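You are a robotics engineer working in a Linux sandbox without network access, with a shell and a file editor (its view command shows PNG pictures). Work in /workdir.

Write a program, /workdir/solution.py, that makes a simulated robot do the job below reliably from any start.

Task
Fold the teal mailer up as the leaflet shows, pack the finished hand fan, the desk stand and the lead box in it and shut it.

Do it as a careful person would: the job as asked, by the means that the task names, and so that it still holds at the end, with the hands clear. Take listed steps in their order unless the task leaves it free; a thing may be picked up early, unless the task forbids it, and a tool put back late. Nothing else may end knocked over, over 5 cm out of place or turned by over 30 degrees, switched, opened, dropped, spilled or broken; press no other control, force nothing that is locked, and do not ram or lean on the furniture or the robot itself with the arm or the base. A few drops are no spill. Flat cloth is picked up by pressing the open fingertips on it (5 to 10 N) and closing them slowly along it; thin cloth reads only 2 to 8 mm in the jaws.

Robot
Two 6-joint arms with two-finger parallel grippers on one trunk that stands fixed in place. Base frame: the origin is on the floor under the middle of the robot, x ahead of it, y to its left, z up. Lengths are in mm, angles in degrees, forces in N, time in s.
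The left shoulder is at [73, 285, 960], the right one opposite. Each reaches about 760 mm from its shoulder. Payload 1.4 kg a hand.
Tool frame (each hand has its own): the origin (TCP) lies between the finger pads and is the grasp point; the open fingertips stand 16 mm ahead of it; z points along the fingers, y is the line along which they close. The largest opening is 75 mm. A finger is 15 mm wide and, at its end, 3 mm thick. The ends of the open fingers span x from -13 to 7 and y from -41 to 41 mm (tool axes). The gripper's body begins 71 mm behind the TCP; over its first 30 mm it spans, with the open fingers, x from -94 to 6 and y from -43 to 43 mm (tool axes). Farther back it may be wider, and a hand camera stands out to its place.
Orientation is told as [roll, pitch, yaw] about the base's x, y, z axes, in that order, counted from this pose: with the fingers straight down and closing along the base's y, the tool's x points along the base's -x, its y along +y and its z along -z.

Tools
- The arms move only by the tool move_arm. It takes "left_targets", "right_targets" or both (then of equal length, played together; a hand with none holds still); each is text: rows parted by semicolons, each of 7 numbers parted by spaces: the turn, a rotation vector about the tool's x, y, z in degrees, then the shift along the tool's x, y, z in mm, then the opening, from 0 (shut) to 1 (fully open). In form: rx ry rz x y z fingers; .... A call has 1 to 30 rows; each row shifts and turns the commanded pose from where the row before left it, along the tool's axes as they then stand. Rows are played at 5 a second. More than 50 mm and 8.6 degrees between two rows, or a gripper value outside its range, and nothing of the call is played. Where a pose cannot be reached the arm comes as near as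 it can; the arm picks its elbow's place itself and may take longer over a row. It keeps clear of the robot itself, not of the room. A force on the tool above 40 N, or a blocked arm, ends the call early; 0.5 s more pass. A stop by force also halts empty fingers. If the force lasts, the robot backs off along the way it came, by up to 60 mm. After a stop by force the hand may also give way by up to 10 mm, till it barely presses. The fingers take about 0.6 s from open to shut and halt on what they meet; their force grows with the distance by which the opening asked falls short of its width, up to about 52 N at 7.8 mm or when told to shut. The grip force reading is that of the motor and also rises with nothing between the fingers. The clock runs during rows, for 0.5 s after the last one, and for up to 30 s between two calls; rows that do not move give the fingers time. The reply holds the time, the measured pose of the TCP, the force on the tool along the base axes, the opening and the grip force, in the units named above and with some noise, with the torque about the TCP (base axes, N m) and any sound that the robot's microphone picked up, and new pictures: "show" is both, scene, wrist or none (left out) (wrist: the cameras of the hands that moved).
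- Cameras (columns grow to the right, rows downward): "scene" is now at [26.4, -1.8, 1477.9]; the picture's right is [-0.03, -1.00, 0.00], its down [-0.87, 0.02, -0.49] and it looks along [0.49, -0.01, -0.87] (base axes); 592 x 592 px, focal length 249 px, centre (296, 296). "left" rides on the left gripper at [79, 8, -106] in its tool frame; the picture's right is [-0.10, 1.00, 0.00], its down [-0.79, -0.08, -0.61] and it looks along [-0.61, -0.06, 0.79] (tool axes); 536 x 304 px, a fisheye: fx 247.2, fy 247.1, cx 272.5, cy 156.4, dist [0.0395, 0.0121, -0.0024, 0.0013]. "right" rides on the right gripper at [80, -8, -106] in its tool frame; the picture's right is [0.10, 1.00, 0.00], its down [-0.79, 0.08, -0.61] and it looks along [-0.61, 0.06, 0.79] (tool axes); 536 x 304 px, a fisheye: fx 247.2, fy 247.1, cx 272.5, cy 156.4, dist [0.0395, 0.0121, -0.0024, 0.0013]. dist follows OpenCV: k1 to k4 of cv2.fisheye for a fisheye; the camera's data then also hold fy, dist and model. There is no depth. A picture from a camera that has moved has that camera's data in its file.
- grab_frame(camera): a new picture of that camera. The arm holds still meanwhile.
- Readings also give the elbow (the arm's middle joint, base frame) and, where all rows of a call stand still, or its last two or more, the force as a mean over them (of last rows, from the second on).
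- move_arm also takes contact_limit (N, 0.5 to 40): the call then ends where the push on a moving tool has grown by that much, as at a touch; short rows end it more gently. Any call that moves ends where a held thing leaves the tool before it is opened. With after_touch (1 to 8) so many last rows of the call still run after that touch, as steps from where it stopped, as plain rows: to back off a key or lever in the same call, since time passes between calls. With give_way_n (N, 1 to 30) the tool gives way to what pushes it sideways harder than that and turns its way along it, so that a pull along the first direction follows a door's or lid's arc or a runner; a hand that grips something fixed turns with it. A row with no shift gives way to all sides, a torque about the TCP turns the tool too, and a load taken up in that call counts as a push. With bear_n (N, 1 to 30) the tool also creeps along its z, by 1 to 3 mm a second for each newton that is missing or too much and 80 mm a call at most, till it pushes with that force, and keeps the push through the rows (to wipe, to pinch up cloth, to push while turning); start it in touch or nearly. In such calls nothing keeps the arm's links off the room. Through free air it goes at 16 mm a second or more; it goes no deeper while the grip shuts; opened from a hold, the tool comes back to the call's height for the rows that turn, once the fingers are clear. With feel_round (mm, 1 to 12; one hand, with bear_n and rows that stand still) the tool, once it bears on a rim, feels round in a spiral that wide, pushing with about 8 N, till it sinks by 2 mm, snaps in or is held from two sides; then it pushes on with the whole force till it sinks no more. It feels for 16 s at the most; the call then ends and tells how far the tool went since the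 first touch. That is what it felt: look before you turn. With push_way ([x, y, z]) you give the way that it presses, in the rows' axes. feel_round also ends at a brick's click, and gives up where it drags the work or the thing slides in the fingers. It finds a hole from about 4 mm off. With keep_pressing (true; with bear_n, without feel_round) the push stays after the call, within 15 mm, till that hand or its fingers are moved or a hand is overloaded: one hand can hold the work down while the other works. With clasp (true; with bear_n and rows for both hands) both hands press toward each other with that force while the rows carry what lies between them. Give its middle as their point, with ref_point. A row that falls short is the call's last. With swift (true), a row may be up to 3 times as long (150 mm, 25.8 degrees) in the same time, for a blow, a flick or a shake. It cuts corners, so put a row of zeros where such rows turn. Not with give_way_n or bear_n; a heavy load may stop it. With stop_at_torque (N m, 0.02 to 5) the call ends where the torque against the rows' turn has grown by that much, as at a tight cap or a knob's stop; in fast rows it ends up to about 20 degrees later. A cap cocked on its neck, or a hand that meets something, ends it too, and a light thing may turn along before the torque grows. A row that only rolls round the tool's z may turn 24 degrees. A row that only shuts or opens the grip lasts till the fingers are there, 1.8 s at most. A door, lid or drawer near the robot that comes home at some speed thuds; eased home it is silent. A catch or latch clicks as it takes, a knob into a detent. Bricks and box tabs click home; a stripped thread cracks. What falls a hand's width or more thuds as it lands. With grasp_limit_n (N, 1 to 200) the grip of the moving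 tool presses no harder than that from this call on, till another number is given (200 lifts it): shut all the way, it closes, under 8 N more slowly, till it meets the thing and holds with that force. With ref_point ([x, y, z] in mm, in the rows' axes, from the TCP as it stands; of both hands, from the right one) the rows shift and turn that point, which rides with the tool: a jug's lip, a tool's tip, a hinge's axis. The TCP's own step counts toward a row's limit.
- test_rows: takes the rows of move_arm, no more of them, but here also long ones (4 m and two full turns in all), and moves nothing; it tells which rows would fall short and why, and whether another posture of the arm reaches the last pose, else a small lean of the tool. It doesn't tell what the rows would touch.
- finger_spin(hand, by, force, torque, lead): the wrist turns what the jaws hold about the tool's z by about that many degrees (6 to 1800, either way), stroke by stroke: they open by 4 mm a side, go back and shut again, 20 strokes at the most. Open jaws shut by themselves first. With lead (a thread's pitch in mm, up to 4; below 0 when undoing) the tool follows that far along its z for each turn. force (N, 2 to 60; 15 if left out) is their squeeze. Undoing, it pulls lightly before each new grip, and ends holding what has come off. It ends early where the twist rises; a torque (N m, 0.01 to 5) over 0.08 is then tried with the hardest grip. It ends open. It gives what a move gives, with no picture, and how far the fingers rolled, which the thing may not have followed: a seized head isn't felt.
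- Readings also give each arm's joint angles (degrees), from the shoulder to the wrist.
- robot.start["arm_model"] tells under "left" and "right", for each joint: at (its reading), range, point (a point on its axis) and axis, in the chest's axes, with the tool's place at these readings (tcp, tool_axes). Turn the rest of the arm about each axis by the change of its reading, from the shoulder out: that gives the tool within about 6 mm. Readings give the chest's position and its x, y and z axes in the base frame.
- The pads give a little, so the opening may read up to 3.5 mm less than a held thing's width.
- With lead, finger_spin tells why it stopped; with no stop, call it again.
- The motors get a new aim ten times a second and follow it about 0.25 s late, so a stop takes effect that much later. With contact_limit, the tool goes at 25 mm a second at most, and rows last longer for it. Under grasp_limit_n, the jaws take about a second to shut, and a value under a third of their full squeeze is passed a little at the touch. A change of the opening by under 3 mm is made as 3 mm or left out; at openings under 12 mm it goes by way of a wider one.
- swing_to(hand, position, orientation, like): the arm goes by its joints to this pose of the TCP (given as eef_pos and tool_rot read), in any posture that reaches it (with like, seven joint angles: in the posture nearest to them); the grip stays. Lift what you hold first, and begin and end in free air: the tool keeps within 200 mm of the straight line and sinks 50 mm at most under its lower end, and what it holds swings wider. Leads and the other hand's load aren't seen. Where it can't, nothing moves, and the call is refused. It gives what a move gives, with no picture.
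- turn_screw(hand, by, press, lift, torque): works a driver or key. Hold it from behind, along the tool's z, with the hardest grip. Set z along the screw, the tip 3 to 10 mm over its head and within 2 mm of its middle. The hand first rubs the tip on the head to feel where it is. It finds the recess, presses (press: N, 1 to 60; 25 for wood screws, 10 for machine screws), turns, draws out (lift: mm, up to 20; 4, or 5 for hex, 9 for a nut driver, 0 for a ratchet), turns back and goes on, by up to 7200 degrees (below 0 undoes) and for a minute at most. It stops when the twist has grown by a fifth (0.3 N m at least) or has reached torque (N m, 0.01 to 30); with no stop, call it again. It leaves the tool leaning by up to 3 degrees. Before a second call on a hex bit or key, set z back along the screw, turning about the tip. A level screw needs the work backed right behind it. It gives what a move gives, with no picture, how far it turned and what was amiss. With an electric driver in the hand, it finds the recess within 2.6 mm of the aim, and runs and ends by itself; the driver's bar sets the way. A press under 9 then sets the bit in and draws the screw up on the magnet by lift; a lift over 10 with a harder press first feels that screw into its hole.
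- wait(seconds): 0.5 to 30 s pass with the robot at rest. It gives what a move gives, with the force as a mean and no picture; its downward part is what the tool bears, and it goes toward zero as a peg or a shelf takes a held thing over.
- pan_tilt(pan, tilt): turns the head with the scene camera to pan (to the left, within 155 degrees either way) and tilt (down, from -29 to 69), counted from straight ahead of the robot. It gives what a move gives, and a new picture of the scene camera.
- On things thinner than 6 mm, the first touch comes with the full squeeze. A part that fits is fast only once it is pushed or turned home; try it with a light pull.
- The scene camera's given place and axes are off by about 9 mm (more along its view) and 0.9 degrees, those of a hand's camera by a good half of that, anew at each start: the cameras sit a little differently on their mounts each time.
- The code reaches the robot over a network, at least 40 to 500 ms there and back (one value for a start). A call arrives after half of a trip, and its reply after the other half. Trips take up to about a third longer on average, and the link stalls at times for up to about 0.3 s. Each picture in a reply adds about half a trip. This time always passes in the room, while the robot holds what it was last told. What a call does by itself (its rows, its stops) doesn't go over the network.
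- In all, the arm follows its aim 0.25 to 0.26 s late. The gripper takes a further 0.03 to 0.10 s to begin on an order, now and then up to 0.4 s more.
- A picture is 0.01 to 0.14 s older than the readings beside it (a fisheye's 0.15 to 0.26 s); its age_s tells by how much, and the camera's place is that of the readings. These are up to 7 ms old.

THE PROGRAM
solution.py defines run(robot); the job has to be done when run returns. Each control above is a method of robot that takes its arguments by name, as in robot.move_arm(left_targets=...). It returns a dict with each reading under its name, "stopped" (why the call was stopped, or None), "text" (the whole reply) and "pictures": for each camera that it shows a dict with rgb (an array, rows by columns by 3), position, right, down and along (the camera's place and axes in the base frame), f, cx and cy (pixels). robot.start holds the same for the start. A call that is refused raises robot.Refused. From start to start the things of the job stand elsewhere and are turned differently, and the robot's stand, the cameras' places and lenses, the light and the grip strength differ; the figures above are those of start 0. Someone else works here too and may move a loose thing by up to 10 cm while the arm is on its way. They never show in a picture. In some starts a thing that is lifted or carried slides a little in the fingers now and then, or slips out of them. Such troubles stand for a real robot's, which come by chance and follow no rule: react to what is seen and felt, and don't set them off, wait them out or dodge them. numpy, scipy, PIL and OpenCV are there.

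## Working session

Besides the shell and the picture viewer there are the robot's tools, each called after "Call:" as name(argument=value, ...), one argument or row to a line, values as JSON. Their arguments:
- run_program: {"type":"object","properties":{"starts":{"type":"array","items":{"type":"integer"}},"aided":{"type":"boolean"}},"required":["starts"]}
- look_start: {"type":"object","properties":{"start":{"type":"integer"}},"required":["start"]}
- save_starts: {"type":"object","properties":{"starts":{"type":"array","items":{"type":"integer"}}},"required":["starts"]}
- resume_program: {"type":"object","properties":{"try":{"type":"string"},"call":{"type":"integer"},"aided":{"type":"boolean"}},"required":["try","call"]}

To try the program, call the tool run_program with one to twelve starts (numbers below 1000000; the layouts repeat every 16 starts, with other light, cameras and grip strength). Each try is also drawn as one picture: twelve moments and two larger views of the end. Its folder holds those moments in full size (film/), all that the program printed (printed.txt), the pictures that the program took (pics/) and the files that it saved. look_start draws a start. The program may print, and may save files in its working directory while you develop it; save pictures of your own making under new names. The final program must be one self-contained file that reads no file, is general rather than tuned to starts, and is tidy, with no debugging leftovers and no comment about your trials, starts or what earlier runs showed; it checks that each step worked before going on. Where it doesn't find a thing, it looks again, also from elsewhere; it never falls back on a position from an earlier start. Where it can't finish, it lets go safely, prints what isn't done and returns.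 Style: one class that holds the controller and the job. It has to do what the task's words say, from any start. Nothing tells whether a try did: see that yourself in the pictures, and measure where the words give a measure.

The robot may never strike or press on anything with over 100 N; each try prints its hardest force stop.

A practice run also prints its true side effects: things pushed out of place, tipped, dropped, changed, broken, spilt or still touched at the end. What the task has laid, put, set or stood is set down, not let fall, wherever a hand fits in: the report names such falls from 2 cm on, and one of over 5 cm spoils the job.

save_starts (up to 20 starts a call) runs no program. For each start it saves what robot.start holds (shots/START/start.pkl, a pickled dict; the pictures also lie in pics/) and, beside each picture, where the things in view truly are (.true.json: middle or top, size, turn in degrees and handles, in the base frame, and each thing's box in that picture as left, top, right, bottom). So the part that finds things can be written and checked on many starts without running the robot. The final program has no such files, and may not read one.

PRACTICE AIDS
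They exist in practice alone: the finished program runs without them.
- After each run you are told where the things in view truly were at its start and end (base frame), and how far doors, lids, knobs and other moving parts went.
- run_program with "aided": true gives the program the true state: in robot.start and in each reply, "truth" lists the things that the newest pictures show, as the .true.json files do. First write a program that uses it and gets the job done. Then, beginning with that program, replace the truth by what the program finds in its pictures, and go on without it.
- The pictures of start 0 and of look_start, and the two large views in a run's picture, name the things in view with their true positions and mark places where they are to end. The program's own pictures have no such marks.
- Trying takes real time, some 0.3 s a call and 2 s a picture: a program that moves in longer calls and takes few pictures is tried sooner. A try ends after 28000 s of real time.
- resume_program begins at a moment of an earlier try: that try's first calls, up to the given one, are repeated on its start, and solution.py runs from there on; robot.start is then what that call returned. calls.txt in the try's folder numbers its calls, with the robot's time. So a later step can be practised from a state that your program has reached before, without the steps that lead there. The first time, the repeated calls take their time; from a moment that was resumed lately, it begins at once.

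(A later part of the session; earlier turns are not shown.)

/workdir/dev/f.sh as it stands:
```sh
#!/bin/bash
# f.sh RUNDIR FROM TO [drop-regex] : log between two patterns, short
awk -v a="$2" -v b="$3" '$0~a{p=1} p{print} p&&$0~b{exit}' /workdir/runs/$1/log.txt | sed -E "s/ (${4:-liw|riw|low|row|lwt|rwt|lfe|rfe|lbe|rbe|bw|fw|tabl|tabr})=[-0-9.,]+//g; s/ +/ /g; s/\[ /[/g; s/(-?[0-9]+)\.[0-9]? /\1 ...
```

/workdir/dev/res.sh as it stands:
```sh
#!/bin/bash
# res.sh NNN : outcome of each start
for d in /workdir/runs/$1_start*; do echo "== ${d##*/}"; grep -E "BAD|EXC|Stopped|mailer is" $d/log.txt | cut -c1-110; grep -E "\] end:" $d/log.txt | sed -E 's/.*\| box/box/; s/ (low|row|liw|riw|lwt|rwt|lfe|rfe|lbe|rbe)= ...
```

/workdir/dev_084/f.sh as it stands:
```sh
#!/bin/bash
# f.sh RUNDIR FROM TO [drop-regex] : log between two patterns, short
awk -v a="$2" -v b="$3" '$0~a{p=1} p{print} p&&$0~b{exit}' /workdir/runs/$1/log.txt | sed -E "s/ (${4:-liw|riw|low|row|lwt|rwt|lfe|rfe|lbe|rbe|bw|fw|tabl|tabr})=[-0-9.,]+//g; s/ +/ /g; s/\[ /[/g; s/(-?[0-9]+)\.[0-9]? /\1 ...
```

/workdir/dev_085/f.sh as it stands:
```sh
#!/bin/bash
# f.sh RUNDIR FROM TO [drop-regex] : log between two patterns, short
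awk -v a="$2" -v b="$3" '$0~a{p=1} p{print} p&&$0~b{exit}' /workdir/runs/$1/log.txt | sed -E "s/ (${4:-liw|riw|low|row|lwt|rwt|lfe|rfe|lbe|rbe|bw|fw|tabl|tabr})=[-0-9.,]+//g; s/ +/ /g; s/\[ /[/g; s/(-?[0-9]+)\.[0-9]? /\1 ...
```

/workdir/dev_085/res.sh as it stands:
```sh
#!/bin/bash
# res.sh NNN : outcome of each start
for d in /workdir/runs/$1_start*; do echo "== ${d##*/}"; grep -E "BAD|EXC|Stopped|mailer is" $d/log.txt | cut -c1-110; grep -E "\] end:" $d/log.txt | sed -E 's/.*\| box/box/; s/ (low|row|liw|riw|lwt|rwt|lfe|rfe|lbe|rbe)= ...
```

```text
truly, at the start (base frame, mm): teal mailer middle [350.0, 96.0, 741.0], turned -118.0 degrees; finished hand fan middle [426.0, 397.0, 762.0], turned -12.0 degrees; teal mailer inside top [353.0, 94.0, 743.0], turned -118.0 degrees; desk stand middle [368.0, -256.0, 753.0], turned 163.0 degrees; lead box middle [623.0, -174.0, 751.0], turned 146.0 degrees; teal mailer right back ear middle [369.0, -71.0, 741.0], turned to 0.0 degrees (shut 90.0, open 0.0); teal mailer right wall top middle [265.0, -65.0, 741.0], turned to 0.0 degrees (shut 90.0, open 0.0); teal mailer right inner wall middle [249.0, -96.0, 741.0], turned to 0.0 degrees (shut 90.0, open 0.0); teal mailer right outer wall middle [282.0, -33.0, 741.0], turned to 0.0 degrees (shut 90.0, open 0.0); teal mailer front wall middle [265.0, 141.0, 741.0], turned to 0.0 degrees (shut 90.0, open 0.0); teal mailer right lid wing middle [461.0, -106.0, 741.0], turned to 0.0 degrees (shut 90.0, open 0.0); teal mailer left front ear middle [330.0, 263.0, 741.0], turned to -0.0 degrees (shut 90.0, open 0.0); teal mailer right front ear middle [201.0, 18.0, 741.0], turned to -0.0 degrees (shut 90.0, open 0.0); teal mailer left outer wall middle [418.0, 225.0, 741.0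], turned to 0.0 degrees (shut 90.0, open 0.0); teal mailer back wall middle [435.0, 51.0, 741.0], turned to -0.0 degrees (shut 90.0, open 0.0); teal mailer left wall top middle [435.0, 257.0, 741.0], turned to 0.0 degrees (shut 90.0, open 0.0)
truly, at the end (base frame, mm): folded orange t-shirt middle [408.0, -479.0, 769.0], turned -90.0 degrees; folded orange t-shirt middle [415.0, -483.0, 749.0], turned -92.0 degrees; black charging lead middle [329.0, 663.0, 742.0]; narrow black plug middle [451.0, 638.0, 745.0], turned -90.0 degrees; teal mailer right wall top middle [425.0, -129.0, 807.0], turned to 81.3 degrees (shut 90.0, open 0.0); teal mailer right outer wall middle [425.0, -132.0, 774.0], turned to 89.6 degrees (shut 90.0, open 0.0); teal mailer right inner wall middle [424.0, -125.0, 776.0], turned to 98.0 degrees (shut 90.0, open 0.0); wide black plug middle [452.0, 686.0, 745.0], turned -90.0 degrees; teal mailer left wall top middle [411.0, 91.0, 807.0], turned to 79.8 degrees (shut 90.0, open 0.0); teal mailer left outer wall middle [411.0, 95.0, 774.0], turned to 89.7 degrees (shut 90.0, open 0.0); teal mailer left inner wall middle [411.0, 87.0, 776.0], turned to 99.4 degrees (shut 90.0, open 0.0)
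truly, parts that move: teal mailer right back ear turns from 90 (shut) to 0 (open) degrees: 0 at the start, -33.9 to 145.9 on the way, 89.6 at the end; teal mailer right wall top turns from 90 (shut) to 0 (open) degrees: 0 at the start, 0 to 87.5 on the way, 81.3 at the end; teal mailer right inner wall turns from 90 (shut) to 0 (open) degrees: 0 at the start, 0 to 113.6 on the way, 98 at the end; teal mailer right outer wall turns from 90 (shut) to 0 (open) degrees: 0 at the start, 0 to 90.4 on the way, 89.6 at the end; teal mailer front wall turns from 90 (shut) to 0 (open) degrees: 0 at the start, 0 to 107.7 on the way, 89.2 at the end; teal mailer right lid wing turns from 90 (shut) to 0 (open) degrees: 0 at the start, -16.9 to 118.9 on the way, 89.1 at the end; teal mailer left front ear turns from 90 (shut) to 0 (open) degrees: -0 at the start, -0 to 164.8 on the way, 89.6 at the end; teal mailer right front ear turns from 90 (shut) to 0 (open) degrees: -0 at the start, -0 to 162.7 on the way, 89.6 at the end

start 20: the program ran to its end; ended at 754 s after 421 calls; force stops 1, the hardest at 40 N; side effects: none; picture: runs/086_start20/film.png
truly, at the start (base frame, mm): teal mailer middle [324.0, 43.0, 741.0], turned -94.0 degrees; finished hand fan middle [546.0, 307.0, 762.0], turned 34.0 degrees; teal mailer inside top [328.0, 43.0, 743.0], turned -94.0 degrees; desk stand middle [421.0, -282.0, 753.0], turned 1.0 degrees; lead box middle [651.0, -131.0, 751.0], turned -96.0 degrees; teal mailer right outer wall middle [315.0, -102.0, 741.0], turned to 0.0 degrees (shut 90.0, open 0.0); teal mailer right wall top middle [312.0, -138.0, 741.0], turned to 0.0 degrees (shut 90.0, open 0.0); teal mailer right inner wall middle [310.0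, -173.0, 741.0], turned to 0.0 degrees (shut 90.0, open 0.0); teal mailer left outer wall middle [333.0, 189.0, 741.0], turned to 0.0 degrees (shut 90.0, open 0.0); teal mailer left front ear middle [238.0, 188.0, 741.0], turned to -0.0 degrees (shut 90.0, open 0.0); teal mailer right back ear middle [410.0, -101.0, 741.0], turned to 0.0 degrees (shut 90.0, open 0.0); teal mailer right front ear middle [220.0, -89.0, 741.0], turned to -0.0 degrees (shut 90.0, open 0.0); teal mailer left wall top middle [335.0, 225.0, 741.0], turned to 0.0 degrees (shut 90.0, open 0.0); teal mailer front wall middle [228.0, 50.0, 741.0], turned to 0.0 degrees (shut 90.0, open 0.0); teal mailer left back ear middle [428.0, 176.0, 741.0], turned to 0.0 degrees (shut 90.0, open 0.0); teal mailer left inner wall middle [338.0, 260.0, 741.0], turned to 0.0 degrees (shut 90.0, open 0.0)
truly, at the end (base frame, mm): folded orange t-shirt middle [410.0, -524.0, 769.0], turned -89.0 degrees; folded orange t-shirt middle [416.0, -532.0, 749.0], turned -91.0 degrees; black charging lead middle [329.0, 613.0, 742.0]; narrow black plug middle [451.0, 588.0, 745.0], turned -90.0 degrees; wide black plug middle [452.0, 636.0, 745.0], turned -90.0 degrees; teal mailer right wall top middle [419.0, -128.0, 807.0], turned to 81.5 degrees (shut 90.0, open 0.0); teal mailer right outer wall middle [420.0, -132.0, 774.0], turned to 89.6 degrees (shut 90.0, open 0.0); teal mailer right inner wall middle [419.0, -124.0, 775.0], turned to 97.8 degrees (shut 90.0, open 0.0); teal mailer left wall top middle [411.0, 92.0, 807.0], turned to 80.0 degrees (shut 90.0, open 0.0); teal mailer left outer wall middle [411.0, 95.0, 774.0], turned to 89.7 degrees (shut 90.0, open 0.0); teal mailer left inner wall middle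 [411.0, 88.0, 776.0], turned to 99.2 degrees (shut 90.0, open 0.0); pink and blue fan jig middle [599.0, 593.0, 770.0], turned -90.0 degrees
truly, parts that move: teal mailer right outer wall turns from 90 (shut) to 0 (open) degrees: 0 at the start, -0.1 to 90.5 on the way, 89.6 at the end; teal mailer right wall top turns from 90 (shut) to 0 (open) degrees: 0 at the start, 0 to 91 on the way, 81.5 at the end; teal mailer right inner wall turns from 90 (shut) to 0 (open) degrees: 0 at the start, 0 to 112.9 on the way, 97.8 at the end; teal mailer left outer wall turns from 90 (shut) to 0 (open) degrees: 0 at the start, -3.5 to 90.5 on the way, 89.7 at the end; teal mailer left front ear turns from 90 (shut) to 0 (open) degrees: -0 at the start, -0 to 162.2 on the way, 89.6 at the end; teal mailer right back ear turns from 90 (shut) to 0 (open) degrees: 0 at the start, -30.6 to 142.4 on the way, 89.6 at the end; teal mailer right front ear turns from 90 (shut) to 0 (open) degrees: -0 at the start, -0 to 166 on the way, 89.6 at the end; teal mailer left wall top turns from 90 (shut) to 0 (open) degrees: 0 at the start, 0 to 89.4 on the way, 80 at the end

start 21: the program ran to its end; ended at 799 s after 410 calls; force stops 0; side effects: none; picture: runs/086_start21/film.png
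truly, at the start (base frame, mm): teal mailer middle [382.0, 16.0, 741.0], turned -84.0 degrees; finished hand fan middle [464.0, 368.0, 762.0], turned 22.0 degrees; teal mailer inside top [386.0, 16.0, 743.0], turned -84.0 degrees; desk stand middle [654.0, -219.0, 753.0], turned -115.0 degrees; lead box middle [561.0, -212.0, 751.0], turned -129.0 degrees; teal mailer left outer wall middle [365.0, 161.0, 741.0], turned to 0.0 degrees (shut 90.0, open 0.0); teal mailer left wall top middle [361.0, 196.0, 741.0], turned to 0.0 degrees (shut 90.0, open 0.0); teal mailer left inner wall middle [357.0, 232.0, 741.0], turned to 0.0 degrees (shut 90.0, open 0.0); teal mailer left front ear middle [272.0, 143.0, 741.0], turned to -0.0 degrees (shut 90.0, open 0.0); teal mailer left back ear middle [461.0, 164.0, 741.0], turned to 0.0 degrees (shut 90.0, open 0.0); teal mailer front wall middle [286.0, 5.0, 741.0], turned to 0.0 degrees (shut 90.0, open 0.0); teal mailer back wall middle [478.0, 27.0, 741.0], turned to -0.0 degrees (shut 90.0, open 0.0); folded orange t-shirt middle [460.0, -524.0, 769.0], turned -89.0 degrees; teal mailer left lid wing middle [559.0, 163.0, 741.0], turned to 0.0 degrees (shut 90.0, open 0.0); folded orange t-shirt middle [466.0, -532.0, 749.0], turned -91.0 degrees; teal mailer lid middle [572.0, 37.0, 741.0], turned to -0.0 degrees (shut 90.0, open 0.0)
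truly, at the end (base frame, mm): folded orange t-shirt middle [460.0, -524.0, 769.0], turned -89.0 degrees; folded orange t-shirt middle [466.0, -532.0, 749.0], turned -91.0 degrees; black charging lead middle [379.0, 613.0, 742.0]; narrow black plug middle [501.0, 588.0, 745.0], turned -90.0 degrees; teal mailer right wall top middle [419.0, -131.0, 807.0], turned to 84.8 degrees (shut 90.0, open 0.0); teal mailer right outer wall middle [419.0, -134.0, 774.0], turned to 89.6 degrees (shut 90.0, open 0.0); teal mailer right inner wall middle [419.0, -127.0, 775.0], turned to 94.6 degrees (shut 90.0, open 0.0); wide black plug middle [502.0, 636.0, 745.0], turned -90.0 degrees; teal mailer left wall top middle [404.0, 89.0, 807.0], turned to 79.9 degrees (shut 90.0, open 0.0); teal mailer left outer wall middle [404.0, 92.0, 774.0], turned to 89.7 degrees (shut 90.0, open 0.0); teal mailer left inner wall middle [404.0, 85.0, 776.0], turned to 99.4 degrees (shut 90.0, open 0.0)
truly, parts that move: teal mailer left outer wall turns from 90 (shut) to 0 (open) degrees: 0 at the start, -0.1 to 90.5 on the way, 89.7 at the end; teal mailer left wall top turns from 90 (shut) to 0 (open) degrees: 0 at the start, 0 to 90.9 on the way, 79.9 at the end; teal mailer left inner wall turns from 90 (shut) to 0 (open) degrees: 0 at the start, 0 to 112.8 on the way, 99.4 at the end; teal mailer left front ear turns from 90 (shut) to 0 (open) degrees: -0 at the start, -0 to 164.6 on the way, 89.6 at the end; teal mailer left back ear turns from 90 (shut) to 0 (open) degrees: 0 at the start, -29.2 to 168.9 on the way, 89.6 at the end; teal mailer front wall turns from 90 (shut) to 0 (open) degrees: 0 at the start, 0 to 108 on the way, 89.2 at the end; teal mailer back wall turns from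 90 (shut) to 0 (open) degrees: -0 at the start, -0.1 to 91.2 on the way, 90.9 at the end; teal mailer left lid wing turns from 90 (shut) to 0 (open) degrees: 0 at the start, -0.5 to 118.5 on the way, 89.1 at the end

start 22: the program ran to its end; ended at 909 s after 441 calls; force stops 0; side effects: none; picture: runs/086_start22/film.png
truly, at the start (base frame, mm): teal mailer middle [269.0, -25.0, 741.0], turned -90.0 degrees; finished hand fan middle [524.0, 239.0, 762.0], turned -140.0 degrees; teal mailer inside top [273.0, -25.0, 743.0], turned -90.0 degrees; desk stand middle [234.0, -331.0, 753.0], turned -5.0 degrees; lead box middle [334.0, -342.0, 751.0], turned 40.0 degrees; teal mailer right inner wall middle [268.0, -243.0, 741.0], turned to 0.0 degrees (shut 90.0, open 0.0); teal mailer right wall top middle [269.0, -207.0, 741.0], turned to 0.0 degrees (shut 90.0, open 0.0); teal mailer left outer wall middle [270.0, 121.0, 741.0], turned to 0.0 degrees (shut 90.0, open 0.0); teal mailer right outer wall middle [269.0, -171.0, 741.0], turned to 0.0 degrees (shut 90.0, open 0.0); teal mailer back wall middle [366.0, -26.0, 741.0], turned to -0.0 degrees (shut 90.0, open 0.0); teal mailer front wall middle [173.0, -25.0, 741.0], turned to 0.0 degrees (shut 90.0, open 0.0); teal mailer left back ear middle [365.0, 113.0, 741.0], turned to 0.0 degrees (shut 90.0, open 0.0); teal mailer left wall top middle [270.0, 156.0, 741.0], turned to 0.0 degrees (shut 90.0, open 0.0); teal mailer left front ear middle [175.0, 114.0, 741.0], turned to -0.0 degrees (shut 90.0, open 0.0); teal mailer right back ear middle [364.0, -165.0, 741.0], turned to 0.0 degrees (shut 90.0, open 0.0); teal mailer right front ear middle [174.0, -164.0, 741.0],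 turned to -0.0 degrees (shut 90.0, open 0.0)
truly, at the end (base frame, mm): black charging lead middle [279.0, 563.0, 742.0]; folded orange t-shirt middle [360.0, -574.0, 769.0], turned -89.0 degrees; folded orange t-shirt middle [366.0, -582.0, 749.0], turned -91.0 degrees; narrow black plug middle [401.0, 538.0, 745.0], turned -90.0 degrees; wide black plug middle [402.0, 586.0, 745.0], turned -90.0 degrees; teal mailer right wall top middle [410.0, -130.0, 807.0], turned to 79.6 degrees (shut 90.0, open 0.0); teal mailer right outer wall middle [410.0, -133.0, 774.0], turned to 89.7 degrees (shut 90.0, open 0.0); pink and blue fan jig middle [549.0, 543.0, 770.0], turned -90.0 degrees; teal mailer right inner wall middle [410.0, -126.0, 776.0], turned to 99.6 degrees (shut 90.0, open 0.0); teal mailer left wall top middle [415.0, 91.0, 807.0], turned to 80.4 degrees (shut 90.0, open 0.0); teal mailer left outer wall middle [416.0, 94.0, 774.0], turned to 89.7 degrees (shut 90.0, open 0.0); teal mailer left inner wall middle [415.0, 87.0, 776.0], turned to 98.9 degrees (shut 90.0, open 0.0)
truly, parts that move: teal mailer right inner wall turns from 90 (shut) to 0 (open) degrees: 0 at the start, 0 to 111.3 on the way, 99.6 at the end; teal mailer right wall top turns from 90 (shut) to 0 (open) degrees: 0 at the start, 0 to 80 on the way, 79.6 at the end; teal mailer left outer wall turns from 90 (shut) to 0 (open) degrees: 0 at the start, -0.1 to 90.4 on the way, 89.7 at the end; teal mailer right outer wall turns from 90 (shut) to 0 (open) degrees: 0 at the start, -0.1 to 90.4 on the way, 89.7 at the end; teal mailer back wall turns from 90 (shut) to 0 (open) degrees: -0 at the start, -0 to 92.1 on the way, 90.9 at the end; teal mailer front wall turns from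 90 (shut) to 0 (open) degrees: 0 at the start, 0 to 108.2 on the way, 89.2 at the end; teal mailer left back ear turns from 90 (shut) to 0 (open) degrees: 0 at the start, -45.5 to 147.2 on the way, 89.6 at the end; teal mailer left wall top turns from 90 (shut) to 0 (open) degrees: 0 at the start, 0 to 88 on the way, 80.4 at the end

start 23: the program ran to its end; ended at 434 s after 245 calls; force stops 0; side effects: none; picture: runs/086_start23/film.png
truly, at the start (base frame, mm): teal mailer middle [418.0, 53.0, 741.0], turned -109.0 degrees; finished hand fan middle [584.0, 278.0, 762.0], turned 148.0 degrees; teal mailer inside top [422.0, 52.0, 743.0], turned -109.0 degrees; desk stand middle [567.0, -212.0, 753.0], turned 3.0 degrees; lead box middle [363.0, -275.0, 751.0], turned 17.0 degrees; teal mailer right inner wall middle [348.0, -153.0, 741.0], turned to 0.0 degrees (shut 90.0, open 0.0); teal mailer right wall top middle [359.0, -119.0, 741.0], turned to 0.0 degrees (shut 90.0, open 0.0); teal mailer right outer wall middle [371.0, -85.0, 741.0], turned to 0.0 degrees (shut 90.0, open 0.0); teal mailer right back ear middle [463.0, -109.0, 741.0], turned to 0.0 degrees (shut 90.0, open 0.0); teal mailer right front ear middle [283.0, -47.0, 741.0], turned to -0.0 degrees (shut 90.0, open 0.0); teal mailer right lid wing middle [559.0, -129.0, 741.0], turned to 0.0 degrees (shut 90.0, open 0.0); black charging lead middle [379.0, 613.0, 742.0]; teal mailer back wall middle [510.0, 22.0, 741.0], turned to -0.0 degrees (shut 90.0, open 0.0); teal mailer front wall middle [327.0, 84.0, 741.0], turned to 0.0 degrees (shut 90.0, open 0.0); teal mailer left front ear middle [373.0, 215.0, 741.0], turned to -0.0 degrees (shut 90.0, open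 0.0); narrow black plug middle [501.0, 588.0, 745.0], turned -90.0 degrees
truly, at the end (base frame, mm): teal mailer middle [390.0, 57.0, 741.0], turned -95.0 degrees; finished hand fan middle [527.0, 398.0, 762.0], turned 106.0 degrees; teal mailer inside top [394.0, 56.0, 743.0], turned -95.0 degrees; desk stand middle [567.0, -212.0, 753.0], turned 3.0 degrees; lead box middle [518.0, -316.0, 751.0], turned 0.0 degrees; teal mailer left front ear middle [324.0, 202.0, 769.0], turned to 1.0 degrees (shut 90.0, open 0.0); folded orange t-shirt middle [460.0, -524.0, 769.0], turned -89.0 degrees; teal mailer left inner wall middle [408.0, 273.0, 742.0], turned to 0.5 degrees (shut 90.0, open 0.0); folded orange t-shirt middle [466.0, -532.0, 749.0], turned -91.0 degrees; black charging lead middle [379.0, 613.0, 742.0]; teal mailer left wall top middle [405.0, 238.0, 742.0], turned to 1.0 degrees (shut 90.0, open 0.0); teal mailer left outer wall middle [402.0, 202.0, 741.0], turned to 0.0 degrees (shut 90.0, open 0.0); teal mailer left lid wing middle [494.0, 175.0, 867.0], turned to 0.2 degrees (shut 90.0, open 0.0); narrow black plug middle [501.0, 588.0, 745.0], turned -90.0 degrees; teal mailer left back ear middle [479.0, 187.0, 770.0], turned to -14.0 degrees (shut 90.0, open 0.0); teal mailer right wall top middle [376.0, -100.0, 794.0], turned to 25.3 degrees (shut 90.0, open 0.0)
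truly, parts that move: teal mailer right inner wall turns from 90 (shut) to 0 (open) degrees: 0 at the start, 0 to 111.7 on the way, 60.1 at the end; teal mailer right wall top turns from 90 (shut) to 0 (open) degrees: 0 at the start, 0 to 44.3 on the way, 25.3 at the end; teal mailer right outer wall turns from 90 (shut) to 0 (open) degrees: 0 at the start, -0.1 to 90.8 on the way, 48.6 at the end; teal mailer right back ear turns from 90 (shut) to 0 (open) degrees: 0 at the start, -65.5 to 113.2 on the way, 75.6 at the end; teal mailer right front ear turns from 90 (shut) to 0 (open) degrees: -0 at the start, -0 to 160.1 on the way, 85.8 at the end; teal mailer right lid wing turns from 90 (shut) to 0 (open) degrees: 0 at the start, -13.1 to 56.9 on the way, 0.2 at the end; teal mailer back wall turns from 90 (shut) to 0 (open) degrees: -0 at the start, -0 to 97.5 on the way, 75.7 at the end; teal mailer front wall turns from 90 (shut) to 0 (open) degrees: 0 at the start, 0 to 108 on the way, 61.8 at the end

start 25: the program ran to its end; ended at 904 s after 437 calls; force stops 0; side effects: none; picture: runs/086_start25/film.png
truly, at the start (base frame, mm): teal mailer middle [369.0, 54.0, 741.0], turned -67.0 degrees; finished hand fan middle [542.0, 347.0, 762.0], turned 111.0 degrees; teal mailer inside top [373.0, 56.0, 743.0], turned -67.0 degrees; desk stand middle [287.0, -256.0, 753.0], turned 124.0 degrees; lead box middle [595.0, -168.0, 751.0], turned 179.0 degrees; teal mailer left outer wall middle [311.0, 188.0, 741.0], turned to 0.0 degrees (shut 90.0, open 0.0); teal mailer left back ear middle [401.0, 219.0, 741.0], turned to 0.0 degrees (shut 90.0, open 0.0); teal mailer left wall top middle [297.0, 221.0, 741.0], turned to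 0.0 degrees (shut 90.0, open 0.0); teal mailer left inner wall middle [283.0, 253.0, 741.0], turned to 0.0 degrees (shut 90.0, open 0.0); teal mailer right front ear middle [337.0, -111.0, 741.0], turned to -0.0 degrees (shut 90.0, open 0.0); teal mailer left front ear middle [227.0, 143.0, 741.0], turned to -0.0 degrees (shut 90.0, open 0.0); teal mailer back wall middle [458.0, 93.0, 741.0], turned to -0.0 degrees (shut 90.0, open 0.0); teal mailer left lid wing middle [496.0, 247.0, 741.0], turned to 0.0 degrees (shut 90.0, open 0.0); teal mailer right outer wall middle [427.0, -80.0, 741.0], turned to 0.0 degrees (shut 90.0, open 0.0); teal mailer right wall top middle [442.0, -113.0, 741.0], turned to 0.0 degrees (shut 90.0, open 0.0); teal mailer front wall middle [281.0, 16.0, 741.0], turned to 0.0 degrees (shut 90.0, open 0.0)
truly, at the end (base frame, mm): folded orange t-shirt middle [407.0, -482.0, 769.0], turned -90.0 degrees; folded orange t-shirt middle [415.0, -484.0, 749.0], turned -92.0 degrees; black charging lead middle [329.0, 663.0, 742.0]; narrow black plug middle [451.0, 638.0, 745.0], turned -90.0 degrees; teal mailer right wall top middle [423.0, -130.0, 807.0], turned to 80.9 degrees (shut 90.0, open 0.0); teal mailer right outer wall middle [423.0, -133.0, 774.0], turned to 89.6 degrees (shut 90.0, open 0.0); teal mailer right inner wall middle [422.0, -126.0, 776.0], turned to 98.4 degrees (shut 90.0, open 0.0); wide black plug middle [452.0, 686.0, 745.0], turned -90.0 degrees; teal mailer left wall top middle [414.0, 90.0, 807.0], turned to 80.0 degrees (shut 90.0, open 0.0); teal mailer left outer wall middle [414.0, 94.0, 774.0], turned to 89.7 degrees (shut 90.0, open 0.0); teal mailer left inner wall middle [414.0, 87.0, 776.0], turned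 to 99.2 degrees (shut 90.0, open 0.0)
truly, parts that move: teal mailer left outer wall turns from 90 (shut) to 0 (open) degrees: 0 at the start, -2.1 to 90.4 on the way, 89.7 at the end; teal mailer left back ear turns from 90 (shut) to 0 (open) degrees: 0 at the start, -59.6 to 169.6 on the way, 89.6 at the end; teal mailer left wall top turns from 90 (shut) to 0 (open) degrees: 0 at the start, 0 to 93 on the way, 80 at the end; teal mailer left inner wall turns from 90 (shut) to 0 (open) degrees: 0 at the start, 0 to 113.7 on the way, 99.2 at the end; teal mailer right front ear turns from 90 (shut) to 0 (open) degrees: -0 at the start, -0 to 167.1 on the way, 89.6 at the end; teal mailer left front ear turns from 90 (shut) to 0 (open) degrees: -0 at the start, -0 to 3.6 on the way, 1.2 at the end; teal mailer back wall turns from 90 (shut) to 0 (open) degrees: -0 at the start, -0 to 92.1 on the way, 90.9 at the end; teal mailer left lid wing turns from 90 (shut) to 0 (open) degrees: 0 at the start, -0.9 to 119.8 on the way, 89.1 at the end

start 26: the program ran to its end; ended at 964 s after 499 calls; force stops 0; side effects: none; picture: runs/086_start26/film.png
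truly, at the start (base frame, mm): teal mailer middle [395.0, 107.0, 741.0], turned -100.0 degrees; finished hand fan middle [456.0, 464.0, 762.0], turned -155.0 degrees; teal mailer inside top [399.0, 107.0, 743.0], turned -100.0 degrees; desk stand middle [418.0, -201.0, 753.0], turned -65.0 degrees; lead box middle [625.0, -131.0, 751.0], turned 55.0 degrees; teal mailer left front ear middle [324.0, 260.0, 741.0], turned to -0.0 degrees (shut 90.0, open 0.0); teal mailer front wall middle [300.0, 123.0, 741.0], turned to 0.0 degrees (shut 90.0, open 0.0); teal mailer left outer wall middle [419.0, 251.0, 741.0], turned to 0.0 degrees (shut 90.0, open 0.0); teal mailer left wall top middle [425.0, 286.0, 741.0], turned to 0.0 degrees (shut 90.0, open 0.0); teal mailer right front ear middle [277.0, -13.0, 741.0], turned to -0.0 degrees (shut 90.0, open 0.0); teal mailer left inner wall middle [431.0, 321.0, 741.0], turned to 0.0 degrees (shut 90.0, open 0.0); teal mailer right wall top middle [364.0, -72.0, 741.0], turned to 0.0 degrees (shut 90.0, open 0.0); teal mailer right outer wall middle [370.0, -37.0, 741.0], turned to 0.0 degrees (shut 90.0, open 0.0); teal mailer right inner wall middle [358.0, -107.0, 741.0], turned to 0.0 degrees (shut 90.0, open 0.0); teal mailer left back ear middle [512.0, 228.0, 741.0], turned to 0.0 degrees (shut 90.0, open 0.0); teal mailer back wall middle [490.0, 91.0, 741.0], turned to -0.0 degrees (shut 90.0, open 0.0)
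truly, at the end (base frame, mm): folded orange t-shirt middle [459.0, -430.0, 769.0], turned -89.0 degrees; folded orange t-shirt middle [466.0, -433.0, 749.0], turned -92.0 degrees; black charging lead middle [379.0, 713.0, 742.0]; teal mailer right wall top middle [426.0, -125.0, 807.0], turned to 80.6 degrees (shut 90.0, open 0.0); teal mailer right outer wall middle [426.0, -128.0, 774.0], turned to 89.6 degrees (shut 90.0, open 0.0); teal mailer right inner wall middle [426.0, -121.0, 776.0], turned to 98.6 degrees (shut 90.0, open 0.0); teal mailer left wall top middle [424.0, 96.0, 807.0], turned to 82.4 degrees (shut 90.0, open 0.0); teal mailer left outer wall middle [424.0, 99.0, 774.0], turned to 89.6 degrees (shut 90.0, open 0.0); teal mailer left inner wall middle [424.0, 92.0, 775.0], turned to 96.9 degrees (shut 90.0, open 0.0); narrow black plug middle [501.0, 688.0, 745.0], turned -90.0 degrees
truly, parts that move: teal mailer left front ear turns from 90 (shut) to 0 (open) degrees: -0 at the start, -0 to 156.8 on the way, 89.6 at the end; teal mailer front wall turns from 90 (shut) to 0 (open) degrees: 0 at the start, 0 to 107.9 on the way, 89.2 at the end; teal mailer left outer wall turns from 90 (shut) to 0 (open) degrees: 0 at the start, -3.3 to 90.4 on the way, 89.6 at the end; teal mailer left wall top turns from 90 (shut) to 0 (open) degrees: 0 at the start, 0 to 91 on the way, 82.4 at the end; teal mailer right front ear turns from 90 (shut) to 0 (open) degrees: -0 at the start, -0 to 153.9 on the way, 89.6 at the end; teal mailer left inner wall turns from 90 (shut) to 0 (open) degrees: 0 at the start, 0 to 105.2 on the way, 96.9 at the end; teal mailer right wall top turns from 90 (shut) to 0 (open) degrees: 0 at the start, 0 to 94.8 on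 the way, 80.6 at the end; teal mailer right outer wall turns from 90 (shut) to 0 (open) degrees: 0 at the start, -0.1 to 90.4 on the way, 89.6 at the end

start 27: the program ran to its end; ended at 746 s after 417 calls; force stops 0; side effects: none; picture: runs/086_start27/film.png
truly, at the start (base frame, mm): teal mailer middle [356.0, -35.0, 741.0], turned -70.0 degrees; finished hand fan middle [655.0, 382.0, 762.0], turned 68.0 degrees; teal mailer inside top [360.0, -34.0, 743.0], turned -70.0 degrees; desk stand middle [266.0, -300.0, 753.0], turned -37.0 degrees; lead box middle [560.0, -206.0, 751.0], turned 32.0 degrees; teal mailer left wall top middle [292.0, 135.0, 741.0], turned to 0.0 degrees (shut 90.0, open 0.0); teal mailer left outer wall middle [305.0, 101.0, 741.0], turned to 0.0 degrees (shut 90.0, open 0.0); teal mailer left inner wall middle [280.0, 168.0, 741.0], turned to 0.0 degrees (shut 90.0, open 0.0); teal mailer left back ear middle [397.0, 128.0, 741.0], turned to 0.0 degrees (shut 90.0, open 0.0); teal mailer left front ear middle [218.0, 61.0, 741.0], turned to -0.0 degrees (shut 90.0, open 0.0); teal mailer right front ear middle [315.0, -199.0, 741.0], turned to -0.0 degrees (shut 90.0, open 0.0); teal mailer right outer wall middle [407.0, -172.0, 741.0], turned to 0.0 degrees (shut 90.0, open 0.0); teal mailer right wall top middle [420.0, -206.0, 741.0], turned to 0.0 degrees (shut 90.0, open 0.0); teal mailer right inner wall middle [432.0, -239.0, 741.0], turned to 0.0 degrees (shut 90.0, open 0.0); teal mailer back wall middle [446.0, -2.0, 741.0], turned to -0.0 degrees (shut 90.0, open 0.0); teal mailer left lid wing middle [492.0, 150.0, 741.0], turned to 0.0 degrees (shut 90.0, open 0.0)
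truly, at the end (base frame, mm): folded orange t-shirt middle [410.0, -524.0, 769.0], turned -89.0 degrees; folded orange t-shirt middle [416.0, -532.0, 749.0], turned -91.0 degrees; black charging lead middle [329.0, 613.0, 742.0]; narrow black plug middle [451.0, 588.0, 745.0], turned -90.0 degrees; wide black plug middle [452.0, 636.0, 745.0], turned -90.0 degrees; teal mailer right wall top middle [421.0, -130.0, 807.0], turned to 81.1 degrees (shut 90.0, open 0.0); teal mailer right outer wall middle [421.0, -134.0, 774.0], turned to 89.6 degrees (shut 90.0, open 0.0); teal mailer right inner wall middle [421.0, -126.0, 776.0], turned to 98.2 degrees (shut 90.0, open 0.0); teal mailer left wall top middle [414.0, 90.0, 807.0], turned to 80.2 degrees (shut 90.0, open 0.0); teal mailer left outer wall middle [414.0, 93.0, 774.0], turned to 89.7 degrees (shut 90.0, open 0.0); teal mailer left inner wall middle [414.0, 86.0, 776.0], turned to 99.1 degrees (shut 90.0, open 0.0); pink and blue fan jig middle [599.0, 593.0, 770.0], turned -90.0 degrees
truly, parts that move: teal mailer left wall top turns from 90 (shut) to 0 (open) degrees: 0 at the start, 0 to 88.8 on the way, 80.2 at the end; teal mailer left outer wall turns from 90 (shut) to 0 (open) degrees: 0 at the start, -0.1 to 90.4 on the way, 89.7 at the end; teal mailer left inner wall turns from 90 (shut) to 0 (open) degrees: 0 at the start, 0 to 112.4 on the way, 99.1 at the end; teal mailer left back ear turns from 90 (shut) to 0 (open) degrees: 0 at the start, -33.7 to 168.8 on the way, 89.6 at the end; teal mailer left front ear turns from 90 (shut) to 0 (open) degrees: -0 at the start, -0 to 161.6 on the way, 89.6 at the end; teal mailer right front ear turns from 90 (shut) to 0 (open) degrees: -0 at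 the start, -0 to 159.8 on the way, 89.6 at the end; teal mailer right outer wall turns from 90 (shut) to 0 (open) degrees: 0 at the start, -0.7 to 90.4 on the way, 89.6 at the end; teal mailer right wall top turns from 90 (shut) to 0 (open) degrees: 0 at the start, 0 to 87.7 on the way, 81.1 at the end

start 28: the program ran to its end; ended at 787 s after 467 calls; force stops 0; side effects: none; picture: runs/086_start28/film.png
truly, at the start (base frame, mm): teal mailer middle [390.0, -35.0, 741.0], turned -60.0 degrees; finished hand fan middle [712.0, 297.0, 762.0], turned 38.0 degrees; teal mailer inside top [394.0, -33.0, 743.0], turned -60.0 degrees; desk stand middle [319.0, -350.0, 753.0], turned 114.0 degrees; lead box middle [567.0, -337.0, 751.0], turned -130.0 degrees; teal mailer right front ear middle [378.0, -203.0, 741.0], turned to -0.0 degrees (shut 90.0, open 0.0); teal mailer left front ear middle [238.0, 37.0, 741.0], turned to -0.0 degrees (shut 90.0, open 0.0); teal mailer left outer wall middle [317.0, 91.0, 741.0], turned to 0.0 degrees (shut 90.0, open 0.0); teal mailer left wall top middle [299.0, 122.0, 741.0], turned to 0.0 degrees (shut 90.0, open 0.0); teal mailer left inner wall middle [281.0, 152.0, 741.0], turned to 0.0 degrees (shut 90.0, open 0.0); teal mailer front wall middle [307.0, -84.0, 741.0], turned to 0.0 degrees (shut 90.0, open 0.0); teal mailer right outer wall middle [464.0, -161.0, 741.0], turned to 0.0 degrees (shut 90.0, open 0.0); teal mailer right wall top middle [482.0, -192.0, 741.0], turned to 0.0 degrees (shut 90.0, open 0.0); teal mailer left back ear middle [403.0, 132.0, 741.0], turned to 0.0 degrees (shut 90.0, open 0.0); teal mailer right inner wall middle [500.0, -223.0, 741.0], turned to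 0.0 degrees (shut 90.0, open 0.0); teal mailer back wall middle [474.0, 13.0, 741.0], turned to -0.0 degrees (shut 90.0, open 0.0)
truly, at the end (base frame, mm): black charging lead middle [379.0, 563.0, 742.0]; folded orange t-shirt middle [449.0, -581.0, 769.0], turned -88.0 degrees; folded orange t-shirt middle [464.0, -583.0, 749.0], turned -91.0 degrees; narrow black plug middle [501.0, 538.0, 745.0], turned -90.0 degrees; teal mailer right wall top middle [400.0, -133.0, 807.0], turned to 80.4 degrees (shut 90.0, open 0.0); teal mailer right outer wall middle [400.0, -136.0, 774.0], turned to 89.7 degrees (shut 90.0, open 0.0); wide black plug middle [502.0, 586.0, 745.0], turned -90.0 degrees; teal mailer right inner wall middle [400.0, -129.0, 776.0], turned to 98.9 degrees (shut 90.0, open 0.0); teal mailer left wall top middle [384.0, 87.0, 807.0], turned to 81.9 degrees (shut 90.0, open 0.0); teal mailer left outer wall middle [384.0, 90.0, 774.0], turned to 89.6 degrees (shut 90.0, open 0.0); teal mailer left inner wall middle [384.0, 83.0, 775.0], turned to 97.4 degrees (shut 90.0, open 0.0); narrow yellow plug middle [501.0, 673.0, 745.0], turned -90.0 degrees
truly, parts that move: teal mailer right front ear turns from 90 (shut) to 0 (open) degrees: -0 at the start, -0 to 159.5 on the way, 89.6 at the end; teal mailer left front ear turns from 90 (shut) to 0 (open) degrees: -0 at the start, -0 to 164.7 on the way, 89.6 at the end; teal mailer left outer wall turns from 90 (shut) to 0 (open) degrees: 0 at the start, -0.8 to 90.5 on the way, 89.6 at the end; teal mailer left wall top turns from 90 (shut) to 0 (open) degrees: 0 at the start, 0 to 88.8 on the way, 81.9 at the end; teal mailer left inner wall turns from 90 (shut) to 0 (open) degrees: 0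 at the start, 0 to 111 on the way, 97.4 at the end; teal mailer front wall turns from 90 (shut) to 0 (open) degrees: 0 at the start, 0 to 108 on the way, 89.2 at the end; teal mailer right outer wall turns from 90 (shut) to 0 (open) degrees: 0 at the start, -1 to 90.4 on the way, 89.7 at the end; teal mailer right wall top turns from 90 (shut) to 0 (open) degrees: 0 at the start, 0 to 91.5 on the way, 80.4 at the end
```

```bash
cd /workdir; dev/res.sh 086; for d in runs/08[345]_start*; do echo -n "${d##*/} "; grep -oE "(lfe|rfe|lbe|rbe)=[-0-9]+" $d/log.txt | awk -F= '{if($2>m[$1])m[$1]=$2} END{for(k in m) printf "%s=%s ",k,m[k]; print ""}'; done
```

```text
== 086_start16
The mailer is folded, packed and shut.
box 408 -22 741 3 0 rwing=89  tabl=105.8,0.5 tabr=105.8,0.7
== 086_start17
The mailer is folded, packed and shut.
box 411 -21 741 3 0  tabl=105.8,0.3 tabr=105.9,0.6
== 086_start18
The mailer is folded, packed and shut.
box 417 -30 741 3 0  tabl=105.9,-0.1 tabr=105.8,0.8
== 086_start19
The mailer is folded, packed and shut.
box 418 -19 741 3 0  tabl=105.8,0.7 tabr=105.9,0.6
== 086_start20
The mailer is folded, packed and shut.
box 415 -18 741 2 0  tabl=105.8,0.7 tabr=105.8,0.5
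== 086_start21
The mailer is folded, packed and shut.
box 411 -21 741 4 0  tabl=105.9,0.7 tabr=105.9,0.2
== 086_start22
The mailer is folded, packed and shut.
box 413 -19 741 -1 0 rwing=89  tabl=105.9,0.7 tabr=105.8,0.8
== 086_start23
Stopped: the right side wall does not roll over its ears. Not done: fold in the ears and the side walls; pack 
box 390 57 741 -5 0 
== 086_start25
The mailer is folded, packed and shut.
box 418 -20 741 2 0 rwing=89  tabl=105.8,0.7 tabr=105.9,0.6
== 086_start26
The mailer is folded, packed and shut.
box 425 -15 741 0 0  tabl=105.8,0.4 tabr=105.7,0.7
== 086_start27
The mailer is folded, packed and shut.
box 418 -20 741 2 0  tabl=105.9,0.7 tabr=105.9,0.6
== 086_start28
The mailer is folded, packed and shut.
box 392 -23 741 4 0  tabl=105.8,0.5 tabr=105.9,0.7
083_start1 rbe=149 lfe=159 rfe=157 lbe=165 
083_start10 rbe=138 lfe=2 rfe=172 lbe= 
083_start12 lfe=165 rbe=166 rfe=156 lbe=142 
083_start14 lfe=164 rbe=166 rfe=160 lbe=144 
083_start2 lfe=154 rbe=168 rfe=164 lbe=157 
083_start3 rbe=144 lfe=162 rfe=167 lbe=172 
083_start5 rbe=149 lfe=160 rfe=169 lbe=167 
083_start7 lfe=172 rbe=143 rfe=170 lbe=165 
084_start0 
084_start10 rbe=152 lfe=150 rfe=153 lbe=172 
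084_start11 rbe=146 lfe=170 rfe=172 lbe=167 
084_start13 rbe=148 lfe=155 rfe=159 lbe=172 
084_start14 lfe=167 rbe=168 rfe=161 lbe=147 
084_start15 lfe=162 rbe=170 rfe=162 lbe=144 
084_start4 rbe=144 lfe=164 rfe=166 lbe=165 
084_start5 rbe=145 lfe=168 rfe=170 lbe=167 
084_start6 lfe=165 rbe=167 rfe=166 lbe=147 
084_start8 rbe=142 lfe=170 rfe=164 lbe=167 
084_start9 rbe=152 lfe=160 rfe=164 lbe=169 
085_start0 lfe=158 rbe=164 rfe=172 lbe=149 
085_start13 rbe=147 lfe=168 rfe=164 lbe=161 
085_start14 lfe=163 rbe=168 rfe=161 lbe=146 
085_start15 lfe=168 rbe=166 rfe=170 lbe=143 
085_start4 rbe=144 lfe=159 rfe=172 lbe=167 
085_start5 rbe=148 lfe=169 rfe=167 lbe=167 
085_start6 lfe=169 rbe=165 rfe=172 lbe=147 
085_start8 rbe=145 lfe=160 rfe=167 lbe=170 
```

```bash
cd /workdir; W=200 dev/f.sh 086_start17 "MARK fold_walls" "MARK fold_sides" xxx; W=200 dev/f.sh 086_start25 "MARK fold_walls" "MARK first side" xxx | head -14
```

```text
== MARK fold_walls call 223 t 456.3
[225] ear 1 138: r [34 -79 39] e=[5 3 7] F=[-3 -1 2 ] o=0.0
[226] ear 1 159: r [47 -71 38] e=[8 0 6] F=[-3 -1 1] o=0.0
[227] ear 1: r [48 -71 37] e=[8 0 5] F=[-1 -2 1] o=0.0
[228] ear left: r [3 -181 97] e=[3 3 2] F=[-0 -0 -1] o=0.0
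[230] ear -1 153: r [-32 -80 44] e=[-3 2 -0] F=[-1 -2 0] o=0.0
[231] ear -1 163: r [-39 -78 43] e=[-8 1 -1] F=[-1 -2 0 ] o=0.0
[232] ear -1: r [-40 -78 43] e=[-9 2 -1] F=[-1 -3 0] o=0.0
[233] ear left: r [1 -185 92] e=[1 -0 -2] F=[3 0 0] o=0.0
 grip says [370 53 ] 0.6
 locate[236] d= [-0 0] -0 q 0 0.03 back=73-0 lid=-1+1 right_wing=4+2 | box 376 52 2 0 bw=73 fw=69 lbe=-10 rbe=86 rfe=98 rwing=4 
[239] wing again: r [96 -115 112] e=[0 1 -1] F=[1 -1 1] o=2.1
[241] dress: r [48 -114 119] e=[3 1 3] F=[2 -1 0] o=2.1
 locate[244] d= [-0 0] 0 q 0.76 0.04 back=90-0 lid=1+2 | box 376 53 2 0 bw=90 fw=69 lbe=-10 rfe=98 
[244] dressed: r [-1 -278 121] e=[-0 2 1] F=[-0 0 0] o=0.0
[247] under: r [-37 -227 10] e=[-2 0 -1] F=[0 -0 -1] o=0.0
[248] lowered: r [-30 -225 18] e=[4 -3 -3] F=[1 -2 -1] o=0.0
[249] 65: r [-27 -143 106] e=[-5 -0 -3] F=[-0 -0 -1] o=0.0
 grip says [383 57 ] 3.6
[252] 90: r [-31 -93 91] e=[-10 1 -2] F=[-2 -2 3] o=38.1
[253] over: r [-28 -95 71] e=[-5 6 -6] F=[-1 -1 0] o=74.9
[254] astride: r [-29 -107 53] e=[-6 -3 -2] F=[0 3 4 ] o=70.9
 # 255 stopped in row 7 (right hand): the held thing left the tool; 
[256] closing: r [-23 -109 24] e=[2 1 0] F=[-0 -1 1] o=15.5
[257] squeezed: r [-26 -113 24] e=[-4 -3 0] F=[0 -0 4] o=8.3
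 # 259 heard: click, click
[259] pressed 13 2: r [-29 -116 5] e=[-7 -6 -19] F=[1 2 12] o=9.4
[260] relaxed: r [-28 -113 6] e=[1 2 1] F=[-0 -0 6] o=8.3
== MARK first side call 260 t 549.2
 grip says [382 58 ] 3.3
[262] handed over: r [-28 -115 5] e=[-1 -0 -1] F=[0 -0 8] o=8.3
[264] ear 1 129: l [29 83 33 ] e=[0 0 1 ] F=[-0 1 1] o=0.0
[265] ear 1 154: l [44 73 34] e=[4 0 2] F=[-1 1 2] o=0.0
[266] ear 1 158: l [47 73 33] e=[4 2 1] F=[-1 0 2] o=0.0
[267] ear 1: l [45 73 29] e=[2 2 -2] F=[-1 1 1] o=0.0
[268] ear left: l [-0 183 93] e=[-0 -1 -1] F=[0 -0 -1] o=0.0
[270] ear -1 151: l [-34 86 42] e=[-5 3 -2] F=[-0 1 -0] o=0.0
[271] ear -1 165: l [-41 82 42 ] e=[-9 3 -3 ] F=[-1 1 1] o=0.0
[272] ear -1: l [-42 81 41] e=[-11 2 -3] F=[-1 3 1] o=0.0
[273] ear left: l [-5 186 89] e=[-5 1 -5] F=[0 -0 -1] o=0.0
[276] under: l [-38 230 9] e=[-3 2 -2] F=[0 1 -1] o=0.0
[277] lowered: l [-33 226 15] e=[1 4 -6] F=[0 2 -1] o=0.0
[278] 65: l [-24 142 107] e=[-2 -0 -2] F=[1 2 -1] o=0.0
 grip says [384 58 ] 2.6
[281] 90: l [-28 92 94] e=[-7 -2 0] F=[-3 1 2] o=38.1
[282] over: l [-30 99 71] e=[-6 -2 -6] F=[-1 0 2] o=75.0
[283] astride: l [-31 111 50] e=[-8 6 -5] F=[-0 -2 3] o=71.0
[284] closing: l [-27 107 24] e=[-5 -1 0] F=[-1 -0 6] o=18.1
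[285] squeezed: l [-26 110 23] e=[-4 0 -0] F=[0 -1 6] o=8.6
 # 287 heard: click, click
[287] pressed 13 2: l [-31 112 11 ] e=[-9 2 -12] F=[0 -4 18 ] o=9.4
[288] relaxed: l [-27 110 13] e=[3 -2 2] F=[-1 -0 9] o=8.5
 grip says [384 58 ] 2.4
 locate[293] d= [0 1] -0 q 0.94 0.03 | box 385 55 2 0 fw=90 liw=96 low=90 lwt=84 rbe=90 riw=97 row=90 rwt=82 tabl=105.8,0 tabr=105.8,0.5
[293] sides left: l [-40 280 128] e=[-4 -0 -1] F=[-1 -1 -0] o=75.0
== MARK fold_sides call 293 t 629.2
== MARK fold_walls call 198 t 381.3
[200] ear 1 137: r [32 -78 41] e=[4 4 9] F=[-2 -1 1] o=0.0
[201] ear 1 155: r [44 -72 36] e=[4 0 4] F=[-2 -2 1] o=0.0
[202] ear 1 158: r [47 -71 36 ] e=[5 -0 4 ] F=[-2 -1 1] o=0.0
[203] ear 1: r [47 -71 36 ] e=[5 0 4 ] F=[-2 -1 1 ] o=0.0
[204] ear left: r [1 -181 95] e=[1 3 0] F=[-0 -0 -1] o=0.0
[206] ear -1 154: r [-33 -81 44] e=[-5 1 -0] F=[-1 -3 0] o=0.0
[207] ear -1 162: r [-38 -79 43] e=[-8 1 -1] F=[-1 -2 0] o=0.0
[208] ear -1: r [-40 -79 43] e=[-9 1 -1] F=[-1 -2 -0] o=0.0
[209] ear left: r [1 -185 94] e=[1 -0 -0] F=[1 0 -0] o=0.0
 grip says [368 53 ] 0.7
 locate[212] d= [-0 -0] -0 q 0.78 0.04 back=77-1 lid=-1+3 right_wing=3+2 | box 375 53 2 0 bw=77 fw=69 lbe=-14 rfe=97 rwing=3 
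[215] wing again: r [88 -114 113] e=[-0 1 -1] F=[2 0 -0] o=1.9
[217] dress: r [48 -113 119] e=[3 2 3] F=[3 -0 0] o=1.9
```

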